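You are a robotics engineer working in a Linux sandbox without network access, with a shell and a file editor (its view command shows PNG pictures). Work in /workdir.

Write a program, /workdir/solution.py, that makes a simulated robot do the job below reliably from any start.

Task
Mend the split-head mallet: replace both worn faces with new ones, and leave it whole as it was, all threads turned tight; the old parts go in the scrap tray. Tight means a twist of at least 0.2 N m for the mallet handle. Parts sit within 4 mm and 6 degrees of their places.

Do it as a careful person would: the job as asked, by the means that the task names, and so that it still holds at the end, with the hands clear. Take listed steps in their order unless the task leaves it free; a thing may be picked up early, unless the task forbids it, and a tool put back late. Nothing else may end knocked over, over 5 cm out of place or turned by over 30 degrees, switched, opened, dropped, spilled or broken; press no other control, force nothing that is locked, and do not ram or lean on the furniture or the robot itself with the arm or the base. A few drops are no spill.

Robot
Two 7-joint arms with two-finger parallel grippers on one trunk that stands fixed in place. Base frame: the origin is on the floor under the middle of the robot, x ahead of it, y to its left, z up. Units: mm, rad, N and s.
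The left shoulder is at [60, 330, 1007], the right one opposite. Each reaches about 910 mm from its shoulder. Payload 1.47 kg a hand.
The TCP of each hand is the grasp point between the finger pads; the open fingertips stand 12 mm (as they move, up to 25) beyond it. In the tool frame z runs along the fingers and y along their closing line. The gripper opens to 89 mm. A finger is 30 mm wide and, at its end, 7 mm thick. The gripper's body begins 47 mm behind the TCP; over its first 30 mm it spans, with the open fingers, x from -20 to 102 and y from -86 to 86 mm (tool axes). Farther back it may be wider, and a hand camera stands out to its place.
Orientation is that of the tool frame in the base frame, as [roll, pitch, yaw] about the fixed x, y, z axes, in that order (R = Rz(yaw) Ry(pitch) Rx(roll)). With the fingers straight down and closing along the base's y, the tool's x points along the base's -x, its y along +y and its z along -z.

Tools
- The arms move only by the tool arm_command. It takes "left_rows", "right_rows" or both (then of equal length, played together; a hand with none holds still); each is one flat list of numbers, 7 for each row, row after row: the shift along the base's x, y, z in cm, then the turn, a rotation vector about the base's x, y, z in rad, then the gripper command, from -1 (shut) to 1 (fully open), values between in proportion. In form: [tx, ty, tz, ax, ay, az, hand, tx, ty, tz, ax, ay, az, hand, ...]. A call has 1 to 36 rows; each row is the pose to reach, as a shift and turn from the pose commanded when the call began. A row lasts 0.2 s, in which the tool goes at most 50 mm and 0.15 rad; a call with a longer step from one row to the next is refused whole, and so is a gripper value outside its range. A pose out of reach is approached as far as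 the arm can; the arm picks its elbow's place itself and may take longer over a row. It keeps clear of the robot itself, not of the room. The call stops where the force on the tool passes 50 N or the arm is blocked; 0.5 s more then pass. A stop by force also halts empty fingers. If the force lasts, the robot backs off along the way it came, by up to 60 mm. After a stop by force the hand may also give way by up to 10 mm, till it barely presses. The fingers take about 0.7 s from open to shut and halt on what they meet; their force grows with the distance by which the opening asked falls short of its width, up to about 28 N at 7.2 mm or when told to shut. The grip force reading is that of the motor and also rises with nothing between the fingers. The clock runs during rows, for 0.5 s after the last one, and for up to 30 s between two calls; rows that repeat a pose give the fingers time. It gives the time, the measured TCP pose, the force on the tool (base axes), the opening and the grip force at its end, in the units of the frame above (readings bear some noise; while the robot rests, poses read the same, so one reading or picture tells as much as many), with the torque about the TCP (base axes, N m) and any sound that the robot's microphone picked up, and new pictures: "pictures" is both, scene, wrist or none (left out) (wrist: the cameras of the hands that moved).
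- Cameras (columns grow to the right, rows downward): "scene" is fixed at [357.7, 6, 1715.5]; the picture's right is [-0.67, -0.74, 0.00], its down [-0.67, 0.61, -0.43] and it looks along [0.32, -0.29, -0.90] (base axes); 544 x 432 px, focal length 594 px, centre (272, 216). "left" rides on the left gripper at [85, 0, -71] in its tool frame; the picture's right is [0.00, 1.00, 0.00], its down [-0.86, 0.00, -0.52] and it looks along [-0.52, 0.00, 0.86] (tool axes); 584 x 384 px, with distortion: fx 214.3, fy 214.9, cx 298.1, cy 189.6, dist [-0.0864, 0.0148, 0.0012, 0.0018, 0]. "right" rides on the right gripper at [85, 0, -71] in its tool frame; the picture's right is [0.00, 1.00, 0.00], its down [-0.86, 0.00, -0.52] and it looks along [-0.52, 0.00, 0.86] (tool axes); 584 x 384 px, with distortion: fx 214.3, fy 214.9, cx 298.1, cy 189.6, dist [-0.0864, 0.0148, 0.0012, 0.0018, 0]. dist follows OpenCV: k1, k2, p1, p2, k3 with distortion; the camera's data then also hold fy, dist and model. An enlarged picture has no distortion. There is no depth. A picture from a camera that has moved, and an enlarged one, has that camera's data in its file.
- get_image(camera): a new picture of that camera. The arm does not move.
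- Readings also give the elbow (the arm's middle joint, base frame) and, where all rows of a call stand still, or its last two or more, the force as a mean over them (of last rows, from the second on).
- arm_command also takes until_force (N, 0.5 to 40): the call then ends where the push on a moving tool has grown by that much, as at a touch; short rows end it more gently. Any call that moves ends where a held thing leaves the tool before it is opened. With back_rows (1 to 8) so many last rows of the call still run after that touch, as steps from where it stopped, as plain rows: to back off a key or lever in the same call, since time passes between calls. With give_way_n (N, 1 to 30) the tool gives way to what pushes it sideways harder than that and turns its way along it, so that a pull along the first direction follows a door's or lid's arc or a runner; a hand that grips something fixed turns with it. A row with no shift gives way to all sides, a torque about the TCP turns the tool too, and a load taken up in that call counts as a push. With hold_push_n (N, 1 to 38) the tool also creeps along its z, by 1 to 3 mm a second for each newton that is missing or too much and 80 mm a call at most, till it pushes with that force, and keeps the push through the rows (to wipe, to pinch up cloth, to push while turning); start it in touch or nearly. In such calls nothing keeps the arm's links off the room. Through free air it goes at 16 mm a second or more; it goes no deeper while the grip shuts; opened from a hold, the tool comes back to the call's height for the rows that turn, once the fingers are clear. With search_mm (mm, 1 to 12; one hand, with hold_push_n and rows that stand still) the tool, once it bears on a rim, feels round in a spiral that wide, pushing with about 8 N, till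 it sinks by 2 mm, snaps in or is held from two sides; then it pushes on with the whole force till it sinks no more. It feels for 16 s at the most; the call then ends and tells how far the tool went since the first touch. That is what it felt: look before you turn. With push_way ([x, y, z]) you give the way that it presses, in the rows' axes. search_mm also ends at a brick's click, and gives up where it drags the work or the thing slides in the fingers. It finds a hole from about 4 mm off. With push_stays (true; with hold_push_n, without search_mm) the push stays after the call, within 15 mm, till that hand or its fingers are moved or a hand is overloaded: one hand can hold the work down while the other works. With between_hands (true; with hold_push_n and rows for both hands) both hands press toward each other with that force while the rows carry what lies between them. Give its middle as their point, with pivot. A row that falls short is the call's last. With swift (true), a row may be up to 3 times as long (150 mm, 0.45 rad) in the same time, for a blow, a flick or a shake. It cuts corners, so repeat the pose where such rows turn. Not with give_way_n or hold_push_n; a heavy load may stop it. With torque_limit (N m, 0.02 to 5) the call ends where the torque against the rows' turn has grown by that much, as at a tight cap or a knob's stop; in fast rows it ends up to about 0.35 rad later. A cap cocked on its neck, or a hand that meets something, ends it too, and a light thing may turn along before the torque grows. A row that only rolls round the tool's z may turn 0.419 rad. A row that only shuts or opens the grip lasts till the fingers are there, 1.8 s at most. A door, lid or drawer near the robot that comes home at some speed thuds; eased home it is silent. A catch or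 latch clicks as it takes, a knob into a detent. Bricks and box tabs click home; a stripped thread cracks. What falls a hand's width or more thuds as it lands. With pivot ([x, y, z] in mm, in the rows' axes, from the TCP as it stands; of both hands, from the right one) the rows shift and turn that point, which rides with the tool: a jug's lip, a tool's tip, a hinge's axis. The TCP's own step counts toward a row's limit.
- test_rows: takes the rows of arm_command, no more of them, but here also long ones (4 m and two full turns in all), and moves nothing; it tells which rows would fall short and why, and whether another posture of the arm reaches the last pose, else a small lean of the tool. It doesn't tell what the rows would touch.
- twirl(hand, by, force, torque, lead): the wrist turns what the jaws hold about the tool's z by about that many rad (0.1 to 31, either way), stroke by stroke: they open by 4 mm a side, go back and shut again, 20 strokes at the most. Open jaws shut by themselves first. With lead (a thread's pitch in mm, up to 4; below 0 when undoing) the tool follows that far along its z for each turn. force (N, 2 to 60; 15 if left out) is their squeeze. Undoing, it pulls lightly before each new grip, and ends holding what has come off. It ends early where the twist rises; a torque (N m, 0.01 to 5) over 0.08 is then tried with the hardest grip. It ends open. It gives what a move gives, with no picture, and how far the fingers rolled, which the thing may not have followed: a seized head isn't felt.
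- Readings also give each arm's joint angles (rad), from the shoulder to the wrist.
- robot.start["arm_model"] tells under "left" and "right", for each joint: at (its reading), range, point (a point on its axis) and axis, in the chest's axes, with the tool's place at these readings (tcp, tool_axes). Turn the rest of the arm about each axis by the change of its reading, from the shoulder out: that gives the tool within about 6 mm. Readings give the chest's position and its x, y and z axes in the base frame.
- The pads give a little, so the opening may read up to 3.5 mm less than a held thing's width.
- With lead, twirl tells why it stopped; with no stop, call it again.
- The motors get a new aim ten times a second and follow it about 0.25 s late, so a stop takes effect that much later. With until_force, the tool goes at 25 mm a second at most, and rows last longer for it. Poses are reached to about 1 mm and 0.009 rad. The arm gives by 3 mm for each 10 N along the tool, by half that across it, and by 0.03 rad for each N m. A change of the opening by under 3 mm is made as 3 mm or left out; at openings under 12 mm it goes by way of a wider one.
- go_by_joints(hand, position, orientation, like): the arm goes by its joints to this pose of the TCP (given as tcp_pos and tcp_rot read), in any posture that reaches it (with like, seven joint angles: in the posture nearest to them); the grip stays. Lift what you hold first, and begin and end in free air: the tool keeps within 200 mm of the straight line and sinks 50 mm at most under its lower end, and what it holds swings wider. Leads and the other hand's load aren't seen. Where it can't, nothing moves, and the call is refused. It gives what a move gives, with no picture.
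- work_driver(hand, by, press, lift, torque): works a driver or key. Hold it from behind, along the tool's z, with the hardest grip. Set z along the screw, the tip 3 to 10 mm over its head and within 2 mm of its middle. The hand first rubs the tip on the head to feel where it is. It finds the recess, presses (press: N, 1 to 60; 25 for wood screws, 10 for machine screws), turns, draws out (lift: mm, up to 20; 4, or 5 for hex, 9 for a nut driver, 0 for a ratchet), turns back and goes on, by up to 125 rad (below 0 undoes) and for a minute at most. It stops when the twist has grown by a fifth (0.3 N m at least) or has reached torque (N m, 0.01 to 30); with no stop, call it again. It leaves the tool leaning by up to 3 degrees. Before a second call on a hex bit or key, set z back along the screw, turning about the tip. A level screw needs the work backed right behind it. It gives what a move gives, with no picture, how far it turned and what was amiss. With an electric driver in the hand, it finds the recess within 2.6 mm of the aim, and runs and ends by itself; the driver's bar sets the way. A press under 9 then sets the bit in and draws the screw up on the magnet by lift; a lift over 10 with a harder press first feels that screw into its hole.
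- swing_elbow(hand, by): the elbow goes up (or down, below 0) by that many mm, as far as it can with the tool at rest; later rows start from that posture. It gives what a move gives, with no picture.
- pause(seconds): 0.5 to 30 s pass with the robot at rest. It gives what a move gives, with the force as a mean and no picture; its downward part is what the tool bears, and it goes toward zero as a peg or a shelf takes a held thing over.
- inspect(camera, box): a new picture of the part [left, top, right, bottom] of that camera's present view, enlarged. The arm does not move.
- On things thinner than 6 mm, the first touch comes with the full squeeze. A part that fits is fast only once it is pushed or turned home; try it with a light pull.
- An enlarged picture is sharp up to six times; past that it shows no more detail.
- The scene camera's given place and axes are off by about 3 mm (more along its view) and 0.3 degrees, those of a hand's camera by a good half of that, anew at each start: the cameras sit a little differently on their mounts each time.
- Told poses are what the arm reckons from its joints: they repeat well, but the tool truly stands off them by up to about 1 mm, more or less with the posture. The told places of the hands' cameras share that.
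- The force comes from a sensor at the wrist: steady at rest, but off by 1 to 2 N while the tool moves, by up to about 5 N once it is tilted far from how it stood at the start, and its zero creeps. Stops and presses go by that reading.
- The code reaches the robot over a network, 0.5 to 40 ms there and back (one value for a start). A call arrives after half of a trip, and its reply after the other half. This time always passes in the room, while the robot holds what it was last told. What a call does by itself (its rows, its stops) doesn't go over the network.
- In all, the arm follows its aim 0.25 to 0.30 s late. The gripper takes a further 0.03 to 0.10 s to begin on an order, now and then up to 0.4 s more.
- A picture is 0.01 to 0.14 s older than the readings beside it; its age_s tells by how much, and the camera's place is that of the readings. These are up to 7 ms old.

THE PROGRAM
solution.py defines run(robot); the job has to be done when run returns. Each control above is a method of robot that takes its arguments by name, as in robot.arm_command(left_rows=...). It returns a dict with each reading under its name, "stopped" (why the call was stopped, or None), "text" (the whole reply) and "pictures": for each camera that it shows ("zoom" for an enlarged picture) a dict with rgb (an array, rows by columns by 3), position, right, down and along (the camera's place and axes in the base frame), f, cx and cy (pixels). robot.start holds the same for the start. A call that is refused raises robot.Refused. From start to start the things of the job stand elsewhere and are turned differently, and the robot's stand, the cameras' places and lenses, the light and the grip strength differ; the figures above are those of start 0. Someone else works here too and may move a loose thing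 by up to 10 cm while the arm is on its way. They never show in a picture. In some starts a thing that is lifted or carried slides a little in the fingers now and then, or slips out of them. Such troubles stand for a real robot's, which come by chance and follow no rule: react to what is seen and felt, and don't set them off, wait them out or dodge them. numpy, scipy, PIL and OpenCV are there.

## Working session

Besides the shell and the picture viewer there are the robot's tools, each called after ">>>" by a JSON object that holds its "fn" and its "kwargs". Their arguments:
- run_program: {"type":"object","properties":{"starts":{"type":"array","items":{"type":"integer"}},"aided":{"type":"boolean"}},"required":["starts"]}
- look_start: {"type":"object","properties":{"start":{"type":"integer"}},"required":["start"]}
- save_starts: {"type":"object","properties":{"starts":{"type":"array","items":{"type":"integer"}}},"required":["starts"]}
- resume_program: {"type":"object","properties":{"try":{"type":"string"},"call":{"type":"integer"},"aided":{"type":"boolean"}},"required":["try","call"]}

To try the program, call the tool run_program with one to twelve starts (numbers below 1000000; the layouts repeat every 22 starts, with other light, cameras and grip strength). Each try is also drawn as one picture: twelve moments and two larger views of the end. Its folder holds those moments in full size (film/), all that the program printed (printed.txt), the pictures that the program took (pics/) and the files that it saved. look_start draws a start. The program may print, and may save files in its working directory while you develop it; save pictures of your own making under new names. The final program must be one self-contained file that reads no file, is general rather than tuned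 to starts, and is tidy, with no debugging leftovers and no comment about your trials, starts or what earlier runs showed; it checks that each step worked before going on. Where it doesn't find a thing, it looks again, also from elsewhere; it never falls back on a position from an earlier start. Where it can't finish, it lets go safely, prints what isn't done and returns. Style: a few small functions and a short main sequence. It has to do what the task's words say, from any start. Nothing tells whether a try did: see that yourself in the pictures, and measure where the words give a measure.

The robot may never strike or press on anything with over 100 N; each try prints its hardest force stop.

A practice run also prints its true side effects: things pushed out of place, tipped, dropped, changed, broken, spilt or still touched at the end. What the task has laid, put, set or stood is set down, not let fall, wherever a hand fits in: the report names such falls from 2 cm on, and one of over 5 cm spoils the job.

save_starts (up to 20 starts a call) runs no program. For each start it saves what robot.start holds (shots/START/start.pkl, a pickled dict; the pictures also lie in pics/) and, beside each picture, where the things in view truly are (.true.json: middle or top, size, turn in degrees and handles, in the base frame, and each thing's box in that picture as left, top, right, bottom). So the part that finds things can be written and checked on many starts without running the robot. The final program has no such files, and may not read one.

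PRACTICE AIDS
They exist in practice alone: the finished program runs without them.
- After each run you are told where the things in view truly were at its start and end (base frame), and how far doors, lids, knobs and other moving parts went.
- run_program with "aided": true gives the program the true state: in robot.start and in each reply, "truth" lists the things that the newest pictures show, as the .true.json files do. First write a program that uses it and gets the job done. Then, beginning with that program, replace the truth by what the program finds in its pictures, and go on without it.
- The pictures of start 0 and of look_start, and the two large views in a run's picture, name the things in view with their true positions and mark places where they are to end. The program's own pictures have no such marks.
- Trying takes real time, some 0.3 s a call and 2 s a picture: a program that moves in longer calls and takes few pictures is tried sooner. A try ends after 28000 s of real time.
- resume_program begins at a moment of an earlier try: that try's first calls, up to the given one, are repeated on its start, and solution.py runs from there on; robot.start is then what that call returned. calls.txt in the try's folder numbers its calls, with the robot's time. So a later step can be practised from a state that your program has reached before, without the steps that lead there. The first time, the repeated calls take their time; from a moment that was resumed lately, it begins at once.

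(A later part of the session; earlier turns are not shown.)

```bash
cd /workdir && ls runs | tail -15 && ls runs/053_start240 && tail -30 runs/053_start240/calls.txt | cut -c1-260 && cat runs/053_start240/printed.txt | tail -20
```

```text
052_start226
052_start228
052_start230
053_start231
053_start232
053_start233
053_start234
053_start235
053_start236
053_start237
053_start238
053_start239
053_start240
053_start241
053_start242
calls.txt
film
film.png
pics
printed.txt
solution.py
300 696.6 s arm_command
301 697.6 s arm_command
302 698.5 s arm_command
303 700.2 s arm_command
304 704.0 s arm_command
305 704.9 s arm_command
306 705.8 s arm_command
307 707.6 s arm_command
308 708.5 s arm_command
309 709.4 s arm_command
310 710.4 s arm_command
311 711.3 s arm_command
312 712.2 s arm_command
313 713.2 s arm_command
314 714.1 s arm_command
315 715.1 s arm_command
316 716.8 s arm_command
317 719.1 s arm_command
318 720.3 s arm_command
319 721.2 s arm_command
320 722.7 s arm_command
321 723.6 s arm_command
322 726.8 s arm_command
323 727.6 s arm_command
324 728.4 s arm_command
325 729.1 s arm_command
326 730.0 s arm_command
327 730.9 s arm_command
328 731.6 s arm_command
329 732.4 s arm_command
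Mishap: the right hand has lost its part.
Stopped, as the right arm did not get to [ 575. -130. 1020.] . Not done: setting the mallet upright and moving the hand clear.
```

```bash
cd /workdir && cat src/core.py
```

```text
"""Mend the split-head mallet: handle off, jaw off, worn faces out, new faces in, jaw on, handle on.

The right hand does the work and the looking; the left hand holds the handle meanwhile.
Lengths are in mm and angles in degrees, except for joint angles and the robot's own calls.
"""
from collections import namedtuple
from contextlib import suppress

import cv2
import numpy as np
from scipy.optimize import least_squares
from scipy.spatial.transform import Rotation

UP = np.array([0.0, 0.0, 1.0])
SHOULDER = np.array([60.0, -330.0, 1007.0])
WORKSPACE = np.array([690.0, -220.0, 740.0])
WRIST = 250.0
WRIST_HIGH = [0.1, 0, 0, 2.0, 0, 0.5, 0]
WRIST_DOWN = [0, 0.1, 0, 2.0, 0, 0.7, 0]
WRIST_OVER = [0.6, 0.6, -0.8, 2.2, 2.5, 0.6, -2.2]
WRIST_UNDER = [0, 0.5, 0, 2.2, 0, -0.8, 0]
WRIST_LEFT = [0.3, 0.4, 0, 1.9, 0, -0.5, 0]

# The mallet in its holder: x across the head, y along it, z up from the bench.
SCREWS = np.array([(x, y, 13.2) for x in (-34.22, 34.22) for y in (-52.14, 52.14)])
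AXIS, BOSS_TOP, THREAD_START, STUD_TOP, HANDLE_GRIP = 36.0, 69.0, 76.0, 82.0, 243.0
FACE_LENGTH, FACE_END, PITCH, FERRULE = 34.0, 52.0, 1.75, 34.7
FACE_WIDTH, JAW_LENGTH, JAW_WIDTH, BOSS_WIDTH, KNOB_WIDTH, SHAFT_WIDTH = 37.5, 76.0, 41.0, 28.0, 27.0, 24.0

# Where the jaw waits and the handle is stood (x), and how high the hand travels and carries the handle.
PARK, STAND, HOVER, CARRY = -76.0, -72.0, 140.0, 265.0

# How far above its end the handle is held as it goes back on.
HANG = 172.0

# The twist (N m) that is aimed at, and the least that counts.
TIGHT, TIGHT_ENOUGH = 0.42, 0.23

# Stud, crown, plate and the cradle's posts as boxes: x, y, half length, half width, top.
FIXTURES = [(0, 0, 6, 6, STUD_TOP), (0, 0, 43, 45, 37), (0, 0, 42, 60, 12),
            (-123, 49, 23, 6, 37), (-123, -49, 23, 6, 37)]

# Colours are logarithms, less those of the bench: lightness, red over green, green over blue.
TINT = np.array([(1 / 3, 1 / 3, 1 / 3), (1, -1, 0), (0, 1, -1)]).T
Kind = namedtuple("Kind", "name colour size", defaults=[None])
JAW = Kind("jaw", lambda light, red, yellow: (red < -0.21) & (yellow < -0.25), (42, 76))
TRAY = Kind("scrap tray", lambda light, red, yellow: red > 0.17, (99, 130))
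NEW = Kind("new face", lambda light, red, yellow: yellow - red + light / 4 > 0.11)
WORN = Kind("worn face", lambda light, red, yellow: np.clip(
    np.minimum(2.2 - abs(yellow + 0.13) / 0.05, 2.3 - abs(red + 0.015) / 0.03), 0, 1))
WOOD = Kind("bench", lambda light, red, yellow: np.hypot(red, yellow) < 0.06)
SEATED = Kind("seated face", lambda light, red, yellow: yellow - red > 0.015)
WALL = Kind("wall", lambda light, red, yellow: yellow < -0.12)
BRIGHT = Kind("bright part", lambda light, red, yellow: light)
HOLE = Kind("hole", lambda light, red, yellow: -light)
STUD = Kind("stud", lambda light, red, yellow: light + (2 * red + yellow) / 3)
BRASS = Kind("ferrule", lambda light, red, yellow: light / 2 + (5 * red + 7 * yellow) / 6)


class Failed(Exception):
    """A step did not work."""


def vec(*values):
    return np.array(values, float)


def turn(axis, degrees):
    return Rotation.from_rotvec(np.radians(degrees) * np.asarray(axis, float)).as_matrix()


def heading(azimuth):
    return turn(UP, azimuth)[:, 0]


def azimuth_of(v):
    return np.degrees(np.arctan2(v[1], v[0]))


def level(v):
    return v * (1, 1, 0)


def aim(azimuth, tilt=0.0):
    """Fingers down with the camera towards azimuth, then tilted up that way."""
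    return turn(UP, azimuth) @ turn((0, 1, 0), -tilt) @ np.diag([1.0, -1.0, -1.0])


def reach(opening):
    """How far the fingertips stand beyond the TCP at this opening."""
    return np.sqrt(55.0 ** 2 - (opening / 2 - 9.0) ** 2) - 30.0


def hull(pos, rot, opening):
    """Points on the outside of the hand in this pose."""
    half = opening / 2
    layers = ((reach(opening), -15, 15, half + 7), (0, -15, 15, half + 15), (-25, -15, 15, half + 30),
              (-47, -20, 20, half + 40), (-62, -30, 102, 30), (-77, -30, 30, 64), (-120, -40, 40, 50))
    points = [(x, y, z) for z, *xs, side in layers for x in xs for y in np.linspace(-side, side, 9)]
    return pos + np.array(points) @ rot.T


def end_grip(end, out, side, slant, past=4.0):
    """The pose that holds a face by its outer 12 mm, coming from side at slant to its axis."""
    s, c = np.sin(np.radians(slant)), np.cos(np.radians(slant))
    z, x = -c * out - s * side, s * out - c * side
    return end - 12 * out - past * side - reach(FACE_WIDTH) * z + 15 * x, np.column_stack([x, np.cross(z, x), z])


def leans():
    """Ways to lean a grip from above: not at all, back from the leaflet, away from the wall."""
    ways = (0, 0), (-90, 20), (180, 22), (-135, 30), (180, 36), (-90, 35), (-135, 42), (-45, 35)
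    return [turn(heading(axis), angle) for axis, angle in ways]


class Arm:
    """One arm, moved to absolute poses; each reply is checked for a lost load."""

    def __init__(self, robot, hand):
        self.robot, self.hand, self.grip, self.load = robot, hand, 1.0, None
        self.read(robot.start)

    def read(self, reply, goal=None):
        self.stopped = reply["stopped"] or ""
        self.pos = vec(*reply[self.hand + "_tcp_pos"])
        self.rot = Rotation.from_euler("xyz", reply[self.hand + "_tcp_rot"]).as_matrix()
        self.opening = reply[self.hand + "_opening"]
        self.force = vec(*reply[self.hand + "_wrist_force"])
        self.twist = reply[self.hand + "_moment"][2]
        self.elbow = vec(*reply[self.hand + "_elbow"])
        self.roll = reply[self.hand + "_joint angles"][6]
        self.goal, self.goal_rot = goal if goal and not self.stopped and self.near(*goal) else (self.pos, self.rot)
        if self.load and self.opening < self.load:
            self.load = None
            raise Failed(f"the {self.hand} hand has lost its part")

    def near(self, pos, rot):
        return np.linalg.norm(self.pos - pos) < 4 and Rotation.from_matrix(self.rot @ rot.T).magnitude() < 0.04

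    def rest(self):
        self.read(self.robot.pause(seconds=0.5), (self.goal, self.goal_rot))

    def glide(self, shift, spin=(0, 0, 0), step=35.0, **options):
        """Shift the tool and spin it by a rotation vector, in even rows."""
        shift, spin = vec(*shift), vec(*spin)
        count = int(min(36, 1 + max(np.linalg.norm(shift) / step, np.linalg.norm(spin) / 0.13)))
        rows = [float(v) for k in np.arange(1, count + 1) / count
                for v in (*(k * shift / 10), *(k * spin), self.grip)]
        reply = self.robot.arm_command(**{self.hand + "_rows": rows}, **options)
        self.read(reply, (self.goal + shift, Rotation.from_rotvec(spin).as_matrix() @ self.goal_rot))

    def move(self, pos=None, rot=None, step=35.0):
        pos = self.goal if pos is None else pos
        rot = self.goal_rot if rot is None else rot
        for _ in range(2):
            self.glide(pos - self.goal, Rotation.from_matrix(rot @ self.goal_rot.T).as_rotvec(), step)
            if self.near(pos, rot):
                return
            if self.stopped:
                break
        raise Failed(f"the {self.hand} arm did not get to {pos.round()} {self.stopped}")

    def by_joints(self, pos, rot, like):
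        angles = Rotation.from_matrix(rot).as_euler("xyz").tolist()
        try:
            self.read(self.robot.go_by_joints(hand=self.hand, position=pos.tolist(), orientation=angles, like=like))
        except self.robot.Refused as refusal:
            raise Failed(f"the {self.hand} arm cannot get to {pos.round()}: {refusal}")
        if not self.near(pos, rot):
            self.move(pos, rot)

    def way_round(self, azimuth):
        """The turn about the vertical (rad) to this azimuth that the wrist has room for."""
        angle = np.radians((azimuth - azimuth_of(self.goal_rot[:, 0]) + 180) % 360 - 180)
        return min(angle + vec(-2, 0, 2) * np.pi, key=lambda a: abs(self.roll - a))

    def swing(self, azimuth):
        angle = self.way_round(azimuth)
        parts = 1 + int(abs(angle) / 4.5)
        for _ in range(parts):
            self.glide((0, 0, 0), UP * angle / parts)

    def touch(self, shift, force, step):
        """Creep along shift; tell whether something stops the tool, twice at the same place."""
        end, last = self.goal + shift, None
        for _ in range(6):
            self.glide(end - self.goal, step=step, until_force=force)
            if not self.stopped or last is not None and np.linalg.norm(self.pos - last) < 0.8:
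                break
            last = self.pos
        return bool(self.stopped)

    def open(self, opening):
        self.grip, self.load = opening / 44.5 - 1, None
        self.glide((0, 0, 0))

    def grasp(self, width, slack=4):
        self.grip, self.load = -1.0, None
        self.glide((0, 0, 0))
        if abs(self.opening - width) > slack:
            self.open(min(self.opening + 12, 89))
            raise Failed(f"the {self.hand} hand has not gripped its part")
        self.load = width - slack - 1

    def twirl(self, **options):
        """Twirl what is between the fingers; tell how far they rolled (rad)."""
        self.load = None
        reply = self.robot.twirl(hand=self.hand, force=30, **options)
        self.read(reply)
        self.grip = -1.0 if "held" in self.stopped else self.opening / 44.5 - 1
        return abs(reply["fingers rolled"])
```

```bash
cd /workdir && cat src/steps.py
```

```text
def find_mallet(site):
    """Find the mallet's head by its colour, and make sure of it by the holder's screws."""
    for side in (0, 130, -130, 60):
        with suppress(Failed):
            site.arm.by_joints(WORKSPACE + (-110, side - 30, 350), aim(0, 30), WRIST_HIGH)
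        site.wood = np.zeros(3)
        view = site.look()
        site.wood = view.wood = np.median(view.tints(WORKSPACE, (110, 220)), axis=(1, 2))
        for middle, azimuth in view.patches(JAW, WORKSPACE + 48 * UP, 350):
            site.assume(middle - 48 * UP, azimuth % 180 - 90)
            site.sight(site.look(site.at(0, 0, 10), 80), search=11)
            NOTE('mallet', site.origin, site.azimuth, len(site.sightings))
            if len(site.sightings) > 1:
                return
    raise Failed("the mallet is not to be seen")


def find(site, kind, guess):
    """The loose jaw or the tray from right above: the view, its middle and its length's azimuth."""
    def spots():
        if guess is not None:
            yield guess
        for y in (60, -150, 150, 0):
            yield from (middle for middle, _ in site.lookout(y).patches(kind, site.at(0, 0, 24), 420))

    for spot in spots():
        if np.linalg.norm(level(spot - site.origin)) > 30:
            view = site.look_down(spot, 130)
            for middle, azimuth in view.patches(kind, spot, 130):
                if np.linalg.norm(middle - spot) < 25:
                    return view, middle, azimuth
    raise Failed(f"the {kind.name} is not to be seen")


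def faces_in(site, view, kind, least):
    """What looks like a face of this kind on the bench in a wide view."""
    return [spot for spot in view.blobs(kind, site.at(0, 0, 26), (185, 350), least) if site.room(spot) > 8]


def find_stud(site):
    """The tip of the crown's stud; a crown that has rolled in the holder is set straight first."""
    arm = site.arm
    for _ in range(3):
        view = site.look_down(site.at(0, 0, 25), 60)
        drift = site.sight(view)
        tip, score = view.outline(STUD, site.at(0, 0, STUD_TOP - 1), 5.8, 16)
        off = level(tip - drift - site.origin)
        NOTE('stud', off, score, 'drift', drift, 'M', site.origin, site.azimuth)
        if score > 0.4 and np.linalg.norm(off) < 1.6:
            return site.origin + off, view
        for azimuth in (-90, 0):
            site.travel(site.at(0, 0, 130), site.aim(azimuth))
            arm.open(60)
            arm.move(site.at(0, 0, BOSS_TOP + 2 + reach(12)), step=15)
            arm.grasp(12, slack=89)
            arm.open(40)
            arm.move(site.at(0, 0, 130), step=15)
    raise Failed("the crown does not lie straight in the holder")


def shows_metal(site, view, side):
    """Whether the jaw or the bare crown shows where a face's inner half belongs."""
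    return view.share(JAW, site.at(0, 27 * side, 30), (8, 6), site.azimuth) > 0.6


def pluck(site, point, pos, rot, opening, width, slack=4):
    """Feel down to a grip and lift the part; give where this point of it is in the tool's axes."""
    arm = site.arm
    arm.open(opening)
    site.travel(site.above(pos), rot)
    arm.move(pos + 40 * UP, step=20)
    if arm.touch(-40 * UP, 4, 2.5):
        arm.move(arm.pos + 4 * UP)
    held = (point - arm.pos) @ arm.rot
    arm.grasp(width, slack)
    arm.move(site.above(arm.goal), step=10)
    return held


def set_down(site, pos, rot, margin):
    """Feel down with the held part till it rests at about this pose, and let go."""
    arm = site.arm
    site.travel(site.above(pos), rot)
    arm.move(pos + margin * UP, step=15)
    if not arm.touch(-(margin + 10) * UP, 3, 1.5):
        raise Failed("the part did not come to rest")
    NOTE('down', arm.pos - pos)
    arm.open(arm.opening + 10)
    arm.move(site.above(arm.goal))


def free_spot(site):
    """The freest part of the bench beside the holder."""
    view = site.lookout(-130)
    spots = [site.at(x, y, 0) for x in (-70, -110, -30) for y in (-160, -200, -120)]
    return max(spots, key=lambda spot: view.share(WOOD, spot, (50, 50)))


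def put_aside(site, azimuth=0, tilt=0):
    set_down(site, free_spot(site) + 30 * UP, site.aim(azimuth, tilt), 40)


def unscrew_handle(site):
    arm = site.arm
    arm.move(site.at(-90, -90, 300), site.aim(-90))
    arm.move(site.at(0, -70, HANDLE_GRIP))
    site.sight(site.look(site.at(0, 0, 10), 70))
    arm.move(site.at(0, 0, HANDLE_GRIP), step=15)
    for azimuth in (-90, 0, 90, 180):
        arm.swing(site.azimuth + azimuth)
        site.sight(site.look(site.at(0, 0, 10), 70))
    NOTE('M', site.origin, site.azimuth, site.error, len(site.sightings))
    arm.move(site.at(0, 0, HANDLE_GRIP), site.aim(180))
    arm.open(40)
    remaining = 2 * np.pi * (THREAD_START - BOSS_TOP) / PITCH + 1.5
    for _ in range(6):
        remaining -= arm.twirl(by=-max(remaining, 3), lead=-PITCH)
        if remaining < 0.5 or arm.stopped:
            down = arm.goal
            arm.grasp(KNOB_WIDTH)
            arm.glide(site.at(0, 0, HANDLE_GRIP + 25) - down, step=4)
            arm.rest()
            NOTE('off?', remaining, arm.force)
            if arm.force[2] > -4.5:
                return
            arm.move(down, step=4)
            arm.open(40)
    raise Failed("the handle has not come off")


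def loft(site, point):
    """Carry the handle's end well above the stud's height; a slight lean lets the arm reach that high."""
    rot = turn(np.cross(heading(azimuth_of(point - SHOULDER)), UP), 3) @ aim(azimuth_of(site.arm.rot[:, 0]))
    site.arm.move(site.above(point, STUD_TOP + 36) - HANG * rot[:, 2], rot, step=15)


def meeting(site):
    """Where the right hand holds the handle's knob, and the left its shaft, as it changes hands."""
    knob = site.at(-100, 20, CARRY)
    return knob, aim(50), knob - 120 * UP, aim(-40, 85)


def left_rest():
    return WORKSPACE + (-170, 470, 260), aim(-30, 75)


def make_way(left):
    left.move(WORKSPACE + (-270, 480, 360), aim(-90))
    left.by_joints(*left_rest(), WRIST_LEFT)


def hand_over(site, left):
    right = site.arm
    knob, knob_rot, shaft, shaft_rot = meeting(site)
    loft(site, site.origin)
    right.move(knob, step=15)
    right.swing(50)
    right.move(knob, knob_rot)
    left.open(60)
    left.move(shaft - 90 * shaft_rot[:, 2], shaft_rot)
    left.move(shaft, step=15)
    left.grasp(SHAFT_WIDTH)
    right.open(45)
    right.move(knob + 75 * UP)
    left.move(site.at(-125, 440, 143), aim(-15, 75))


def take_back(site, left):
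    right = site.arm
    knob, knob_rot, shaft, shaft_rot = meeting(site)
    site.travel(knob + 75 * UP, knob_rot)
    right.open(75)
    left.move(shaft, shaft_rot)
    right.move(knob, step=15)
    right.grasp(KNOB_WIDTH)
    left.open(60)
    left.move(shaft - 100 * shaft_rot[:, 2])
    left.move(*left_rest())


def shift_jaw(site, view, middle, azimuth, upright):
    """Move a toppled or hemmed-in jaw to a free place; held by its ends, it is rolled boss up on the way."""
    across = view.mask(JAW, middle, (38, 18), azimuth).mean(axis=1)
    to_boss = azimuth + (90 if across[:12].mean() > across[-12:].mean() else -90)
    ways = ((0, 89, JAW_LENGTH, -80, 0 if upright else 60), (180, 89, JAW_LENGTH, -80, 0),
            (90, 60, JAW_WIDTH, 0, 0), (-90, 60, JAW_WIDTH, 0, 0))
    grips = [(site.above(middle, 12) + 17 * lean @ UP, lean @ aim(to_boss + angle), *rest)
             for lean in leans() for angle, *rest in ways]
    *grip, width, azimuth, tilt = site.roomiest(grips)
    NOTE('roll', to_boss, across[:12].mean(), across[-12:].mean(), upright, width, tilt)
    pluck(site, middle, *grip, width, 12)
    put_aside(site, azimuth, tilt)


def boss_grip(boss, azimuth):
    return boss + (reach(BOSS_WIDTH) - 11) * UP, aim((azimuth + 135) % 180 - 135), 39


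def take_loose_jaw(site):
    """Lift the jaw from the bench by its boss; give the boss in the tool's axes."""
    for _ in range(5):
        view, middle, azimuth = find(site, JAW, site.at(PARK, 0, 24))
        close = site.look(middle, 45)
        boss, score = close.outline(HOLE, site.above(middle, BOSS_TOP - AXIS), 7, 10)
        upright = score + close.outline(BRIGHT, boss, BOSS_WIDTH / 2, 2)[1] > 1.05
        NOTE('jaw', site.local(middle), azimuth, site.local(boss), score, upright)
        if upright and site.grip_room(*boss_grip(boss, azimuth)) > 0:
            return pluck(site, boss, *boss_grip(boss, azimuth), BOSS_WIDTH)
        shift_jaw(site, view, middle, azimuth, upright)
    raise Failed("the jaw does not lie boss up")


def park_jaw(site):
    """Take the jaw from the stud, or from where it has fallen, and set it down in front of the holder."""
    stud, view = find_stud(site)
    if shows_metal(site, view, 1) and shows_metal(site, view, -1):
        pluck(site, stud, *boss_grip(stud + BOSS_TOP * UP, site.azimuth + 90), BOSS_WIDTH)
    else:
        take_loose_jaw(site)
    set_down(site, site.at(PARK, 0, 47), site.aim(-90), 15)
    site.parked = True


def take_from_crown(site, side):
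    out = heading(site.azimuth + 90 * side)
    end = site.at(0, side * FACE_END, AXIS)
    return pluck(site, end - FACE_LENGTH / 2 * out, *end_grip(end, out, UP, 90, past=7), 52, 42, 12)


def take_from_bench(site, middle, axis, others):
    """Grip a face round its middle from above, whether it stands (axis is None) or lies."""
    middle = middle + max(0, site.wall + 19 - site.local(middle)[1]) * heading(site.azimuth + 90)
    azimuths = np.arange(0, 360, 30) if axis is None else axis + np.arange(0, 360, 90)
    grips = [(middle + (reach(FACE_WIDTH) - 7) * lean @ UP, lean @ aim(azimuth), opening)
             for lean in leans() for opening in (60, 50) for azimuth in azimuths]
    return pluck(site, middle, *site.roomiest(grips, others), 42, 12)


def take_worn_face(site):
    """Take a worn face out of the crown, or else from where it has fallen."""
    _, view = find_stud(site)
    for side in (1, -1):
        if not shows_metal(site, view, side) and view.share(SEATED, site.at(0, 36 * side, 52), (12, 12)) < 0.5:
            return take_from_crown(site, side)
    for y, least in ((0, 0.53), (150, 0.53), (-150, 0.53), (0, 0.45)):
        view = site.lookout(y)
        spots = [spot for spot in faces_in(site, view, WORN, 0.35) if view.share(TRAY, spot, (45, 45)) < 0.3]
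        fits = (site.look_down(spot, 50).face(WORN, site.above(spot, 19)) for spot in spots[:4])
        for middle, score, axis in fits:
            NOTE('worn?', site.local(middle), score, axis)
            if score > least:
                return take_from_bench(site, middle, axis, faces_in(site, view, NEW, 0.55))
    raise Failed("a worn face is not to be seen")


def scrap_faces(site):
    """Lay worn faces in the tray till it holds two."""
    for _ in range(4):
        view, site.tray, azimuth = find(site, TRAY, site.tray)
        NOTE('in tray', 1 - view.share(TRAY, site.tray, (54, 39), azimuth))
        if view.share(TRAY, site.tray, (54, 39), azimuth) < 0.76:
            return
        held = take_worn_face(site)
        azimuth = (azimuth + 30) % 180 - 30
        spots = [site.tray + x * heading(azimuth) for x in (-34, 14)]
        first, second = (view.share(TRAY, spot, (16, 36), azimuth) for spot in spots)
        rot = turn(np.cross(heading(azimuth_of(site.tray - SHOULDER)), UP), 15) @ aim(azimuth)
        set_down(site, spots[int(second > first + 0.15)] - rot @ held, rot, 45)
    raise Failed("the worn faces are not both in the tray")


def best_slew(site, top, others):
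    """How far off the line from the shoulder the tilted hand has room to take a standing face, or None."""
    def room(slew):
        pos, rot = end_grip(top, UP, -heading(azimuth_of(top - SHOULDER) + slew), 65)
        return min(site.room(hull(pos, rot, 48), others), site.wrist_room(pos, rot) - 75)

    # Slewed to the right, the forearm bulges towards the wall: that is only safe far from the door.
    slews = [*range(6, 37, 2), *(range(-30, -7, 2) if top[0] > WORKSPACE[0] else ())]
    slew = max(slews, key=lambda slew: min(room(slew), 15) - abs(slew - 12) / 10)
    NOTE('approach', site.wall, site.edge, site.foot, slew, room(slew))
    return slew if room(slew) > 1 else None


def take_standing(site, top, slew):
    """Take a standing face by its upper end with the tilted hand."""
    arm, straight = site.arm, azimuth_of(top - SHOULDER)
    side = -heading(straight + slew)
    pos, rot = end_grip(top, UP, side, 65)
    drawn_back = pos + 170 * UP - max(top[0] - 620, 0) * heading(straight)
    posture = WRIST_OVER if slew > 0 else WRIST_UNDER
    arm.open(48)
    arm.by_joints(drawn_back, rot, posture)
    arm.by_joints(pos + 130 * UP + 10 * side, rot, posture)
    for height in (45, 0):
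        top, score = site.look(top, 40).outline(BRIGHT, top, 18.5, 12)
        NOTE('face', top, score)
        if score < 0.35:
            raise Failed("the new face is no longer where it was")
        pos, rot = end_grip(top, UP, side, 65)
        arm.move(pos + height * UP, step=20 if height else 10)
    arm.grasp(FACE_WIDTH, 2)
    arm.move(pos + 100 * UP, step=15)
    arm.move(drawn_back)
    site.ready()


def take_lying(site, middle, axis, others):
    """Take a lying face by an end from above; tell whether there was room for it."""
    for out in (heading(axis), -heading(axis)):
        grip = *end_grip(middle + FACE_LENGTH / 2 * out, out, UP, 90, past=7), 50
        if site.grip_room(*grip, others) > 0:
            pluck(site, middle, *grip, FACE_WIDTH, 2)
            return True
    return False


def take_new_face(site, done):
    """Take the nearest new face by an end and give the grip's slant; one that is hard to get at is moved first."""
    for y in (-150, -150, 0, -190, 150, -150, -150):
        faces = [spot for spot in faces_in(site, site.lookout(y), NEW, 0.55)
                 if all(np.linalg.norm(spot - site.at(0, 45 * side, 26)) > 28 for side in done)]
        if not faces:
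            continue
        spot, *others = sorted(faces, key=lambda face: face[0])
        top, score = site.look(spot, 45).outline(BRIGHT, site.above(spot, FACE_LENGTH), 18.5, 16)
        NOTE('new', site.local(spot), site.local(top), score, len(others))
        slew = best_slew(site, top, others)
        if score > 0.55 and slew is not None:
            try:
                take_standing(site, top, slew)
                return 65
            except Failed as trouble:
                print(f"Mishap: {trouble}.")
                recover(site)
        middle, score, axis = site.look_down(spot, 50).face(BRIGHT, site.above(spot, 19))
        NOTE('lying?', site.local(middle), score, axis)
        if score < 0.4:
            continue
        if axis is not None and take_lying(site, middle, axis, others):
            return 90
        take_from_bench(site, middle, axis, others)
        put_aside(site)
    raise Failed("a new face is not to be had")


def seat_face(site, side, slant):
    """Slide the held face against the end of its pocket, then lower it in."""
    arm = site.arm
    out = heading(site.azimuth + 90 * side)
    pos, rot = end_grip(site.at(0, side * FACE_END, AXIS), out, site.aim(0, 12) @ -UP, slant, 7 if slant == 90 else 4)
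    site.travel(pos + 7 * out + 90 * UP, rot)
    arm.move(pos + 7 * out + 10 * UP, step=20)
    arm.touch(-13 * out, 1.0, 0.5)
    for force in (2, 4):
        arm.move(arm.pos + 0.5 * out)
        arm.touch((pos[2] - 6 - arm.pos[2]) * UP, force, 1)
        if arm.pos[2] < pos[2] + 4:
            break
    NOTE('seat', arm.pos - pos)
    arm.open(48)
    arm.move(arm.goal + 10 * out + 90 * UP, step=15)
    arm.move(site.at(-40, 0, 160), site.aim(90 * side))


def seated(site, view, side):
    middle, score, axis = view.face(BRIGHT, site.at(0, 37 * side, AXIS))
    x, y, _ = site.local(middle)
    NOTE('seated?', side, x, y, score, axis)
    return score > 0.6 and np.hypot(x, y - 37 * side) < 3.5 and abs((axis or 0) - site.azimuth - 90) < 9


def renew_faces(site):
    """Seat new faces till both pockets hold one; a face that lies askew is taken out again."""
    for _ in range(8):
        _, view = find_stud(site)
        done = [side for side in (1, -1) if seated(site, view, side)]
        if len(done) == 2:
            return
        side = -1 if done == [1] else 1
        if shows_metal(site, view, side):
            seat_face(site, side, take_new_face(site, done))
        else:
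            take_from_crown(site, side)
            put_aside(site)
    raise Failed("the new faces are not both seated")


def hops():
    """Places to try round a target, nearest first."""
    return [vec(0, 0, 0)] * 2 + [0.6 * np.sqrt(k) * heading(137.5 * k) for k in range(2, 26)]


def fit_jaw(site):
    """Feel the jaw down over the stud, and see that both faces have stayed in place under it."""
    arm = site.arm
    stud, _ = find_stud(site)
    site.parked = False
    seat = stud + BOSS_TOP * UP - site.aim(-90) @ (take_loose_jaw(site) * (1, 0, 1))
    arm.move(seat + 58 * UP, site.aim(-90))
    for hop in hops():
        arm.move(seat + hop + 51 * UP, step=10)
        arm.touch(-58 * UP, 3, 2)
        NOTE('jaw down', arm.pos - seat)
        if arm.pos[2] < seat[2] + 9:
            break
        arm.move(level(arm.goal) + (seat[2] + 51) * UP, step=10)
    else:
        raise Failed("the jaw does not go over the stud")
    arm.open(45)
    arm.move(seat + 58 * UP, step=15)
    stud, view = find_stud(site)
    lightness = view.mask(BRIGHT, site.at(0, 0, 50), (10, 70), site.azimuth)
    for side in (1, -1):
        jaw, face, beyond = (lightness[67 + side * y:74 + side * y].mean() for y in (28, 45, 60))
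        NOTE('ends', shows_metal(site, view, side), jaw, face, beyond)
        if not shows_metal(site, view, side) or face < max(jaw, beyond) + 0.12:
            raise Failed("the jaw does not lie on both faces")
    return stud


def recover(site):
    """Rise from a step that went wrong, and set down whatever the hand still holds."""
    site.arm.glide(max(0, site.origin[2] + 170 - site.arm.pos[2]) * UP, step=20)
    site.ready()
    if site.arm.load:
        put_aside(site)


def renew_head(site):
    """Open the head, change its faces and close it; after a mishap, go on from how things then lie."""
    for attempt in range(10):
        try:
            if attempt:
                recover(site)
            if not site.parked:
                park_jaw(site)
            scrap_faces(site)
            renew_faces(site)
            return fit_jaw(site)
        except Failed as trouble:
            print(f"Mishap: {trouble}.")
            NOTE('RETRY', trouble)
    raise Failed("the head could not be put together")


def stand_handle(site, spot):
    """Feel down till the held handle stands on the bench at this spot; give the grip's height."""
    arm, azimuth = site.arm, azimuth_of(spot - SHOULDER) + 132
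    arm.move(site.above(arm.goal, CARRY))
    arm.swing(azimuth)
    arm.move(site.above(spot, CARRY), aim(azimuth))
    arm.move(site.above(spot, 205))
    if not arm.touch(-45 * UP, 3, 2):
        raise Failed("the handle's end did not reach the bench")
    return arm.pos[2] - site.origin[2]


def see_ferrule(site, length):
    """The middle of the held handle's ferrule, and how far off the holder seems in the same view."""
    guess = site.arm.pos - (length - FERRULE) * UP
    view = site.look(guess - 25 * UP, 34)
    drift = site.sight(view)
    NOTE('ferrule', length, *(lambda m, s: (m - guess, s))(*view.outline(BRASS, guess, 12, 14, facing=site.arm.rot[:, 0])))
    return view.outline(BRASS, guess, 12, 14, facing=site.arm.rot[:, 0])[0], drift


def regrip(site, spot):
    """Stand the handle on the bench and take it anew, plumb and at a known height."""
    middle, _ = see_ferrule(site, stand_handle(site, spot))
    site.arm.open(36)
    site.arm.move(site.above(middle, HANG), step=5)
    site.arm.grasp(KNOB_WIDTH)


def steer(site, stud, tries):
    """Rest the handle's rim on the stud's tip, then steer by sight; tell whether it has slipped over the stud."""
    arm = site.arm
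    beside = stud + 7 * arm.rot[:, 1]
    loft(site, beside)
    arm.touch(-44 * UP, 3, 2)
    on_tip = arm.pos[2] - site.origin[2]
    NOTE('hangs', on_tip - STUD_TOP)
    if abs(on_tip - STUD_TOP - HANG) > 5:
        return False
    arm.move(site.above(beside, on_tip + 4), aim(azimuth_of(arm.rot[:, 0])))
    for hop in hops()[:tries]:
        middle, drift = see_ferrule(site, on_tip - STUD_TOP)
        arm.move(site.above(arm.pos + stud + drift + hop - middle, on_tip + 4))
        arm.touch(-14 * UP, 3, 1.5)
        sunk = on_tip + site.origin[2] - arm.pos[2]
        NOTE('nut at', sunk)
        if abs(sunk) > 2.5:
            return sunk > 0
        arm.move(site.above(arm.goal, on_tip + 4))
    return False


def set_on_stud(site, stud, spot):
    """Put the handle over the stud; if it misses or has slid in the fingers, it is gripped anew."""
    for tries in (4, 4, 10, 10, 26):
        regrip(site, spot)
        loft(site, spot)
        if steer(site, stud, tries):
            return
        site.arm.glide(9 * UP, step=1.5)
        loft(site, stud)
        loft(site, spot)
    raise Failed("the handle does not go onto the stud")


def start_thread(site, stud):
    """Turn the handle in one grip till it sinks; then open the fingers and centre them on the stud."""
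    arm = site.arm
    for _ in range(3):
        before = arm.pos[2]
        arm.glide(-1.3 * UP, -4.6 * UP)
        arm.touch(-3 * UP, 3, 1)
        NOTE('sunk', before - arm.pos[2])
        if arm.pos[2] < before - 0.5:
            break
        arm.glide(1.5 * UP, 4.6 * UP)
        arm.touch(-5 * UP, 3, 1)
    arm.open(36)
    arm.move(level(stud) + arm.goal[2] * UP, aim(azimuth_of(arm.rot[:, 0])))


def wrench(arm):
    """One long stroke in the hardest grip, whose pads slip on a tight knob; give the mean twist."""
    arm.swing(azimuth_of(arm.pos - SHOULDER) + 70)
    idle, twists = arm.twist, []
    arm.grasp(KNOB_WIDTH)
    for _ in range(10):
        arm.glide((0, 0, 0), -0.2 * UP)
        twists.append(arm.twist - idle)
    NOTE('twist', np.array(twists), np.mean(twists))
    arm.open(40)
    return np.mean(twists)


def tighten_handle(site):
    """Twirl the handle down and wrench it tight; the turns made tell that it is home and not jammed."""
    arm, rolled = site.arm, 0
    for _ in range(5):
        rolled += arm.twirl(by=31, lead=PITCH, torque=TIGHT)
        NOTE('tight', rolled, arm.stopped)
        if arm.stopped:
            # A seated joint may still give, so it gets several strokes and the last one counts.
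            twists = [wrench(arm) for _ in range(5)]
            if twists[-1] > TIGHT_ENOUGH and rolled > 15:
                return
    raise Failed("the handle is not home and tight")


def set_upright(site):
    """Pinch the knob across the head, in case the mallet has rolled in its holder."""
    site.arm.swing(site.azimuth - 90)
    site.arm.grasp(KNOB_WIDTH)
    site.arm.open(40)


def withdraw(site):
    arm = site.arm
    arm.open(89)
    arm.move(site.above(arm.pos, HANDLE_GRIP + 5), aim(azimuth_of(arm.rot[:, 0])))
    arm.swing(0)
    arm.move(site.at(-130, 0, 280), step=20)


def let_go(site, left):
    """Leave nothing in the hands: the handle goes loosely onto the stud, or else is stood on the bench."""
    spot = site.at(STAND, 0, 0)
    with suppress(Failed, left.robot.Refused):
        if left.load:
            recover(site)
            spot = free_spot(site)
            take_back(site, left)
            set_on_stud(site, site.origin, spot)
            start_thread(site, site.origin)
    with suppress(Failed, left.robot.Refused):
        if site.arm.load:
            stand_handle(site, spot)
        withdraw(site)


def run(robot):
    right, left = Arm(robot, "right"), Arm(robot, "left")
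    site = Site(right)
    to_do = ["taking the handle off", "renewing the faces and closing the head", "screwing the handle on tight"]
    try:
        make_way(left)
        find_mallet(site)
        unscrew_handle(site)
        hand_over(site, left)
        to_do.pop(0)
        site.survey()
        stud = renew_head(site)
        to_do.pop(0)
        take_back(site, left)
        set_on_stud(site, stud, site.at(STAND, 0, 0))
        start_thread(site, stud)
        tighten_handle(site)
        to_do[0] = "setting the mallet upright and moving the hand clear"
        set_upright(site)
        withdraw(site)
        NOTE(site.look() and 'END')
    except (Failed, robot.Refused) as trouble:
        print(f"Stopped, as {trouble}. Not done: {'; '.join(to_do)}.")
        NOTE("FAILED", trouble)
        let_go(site, left)
```

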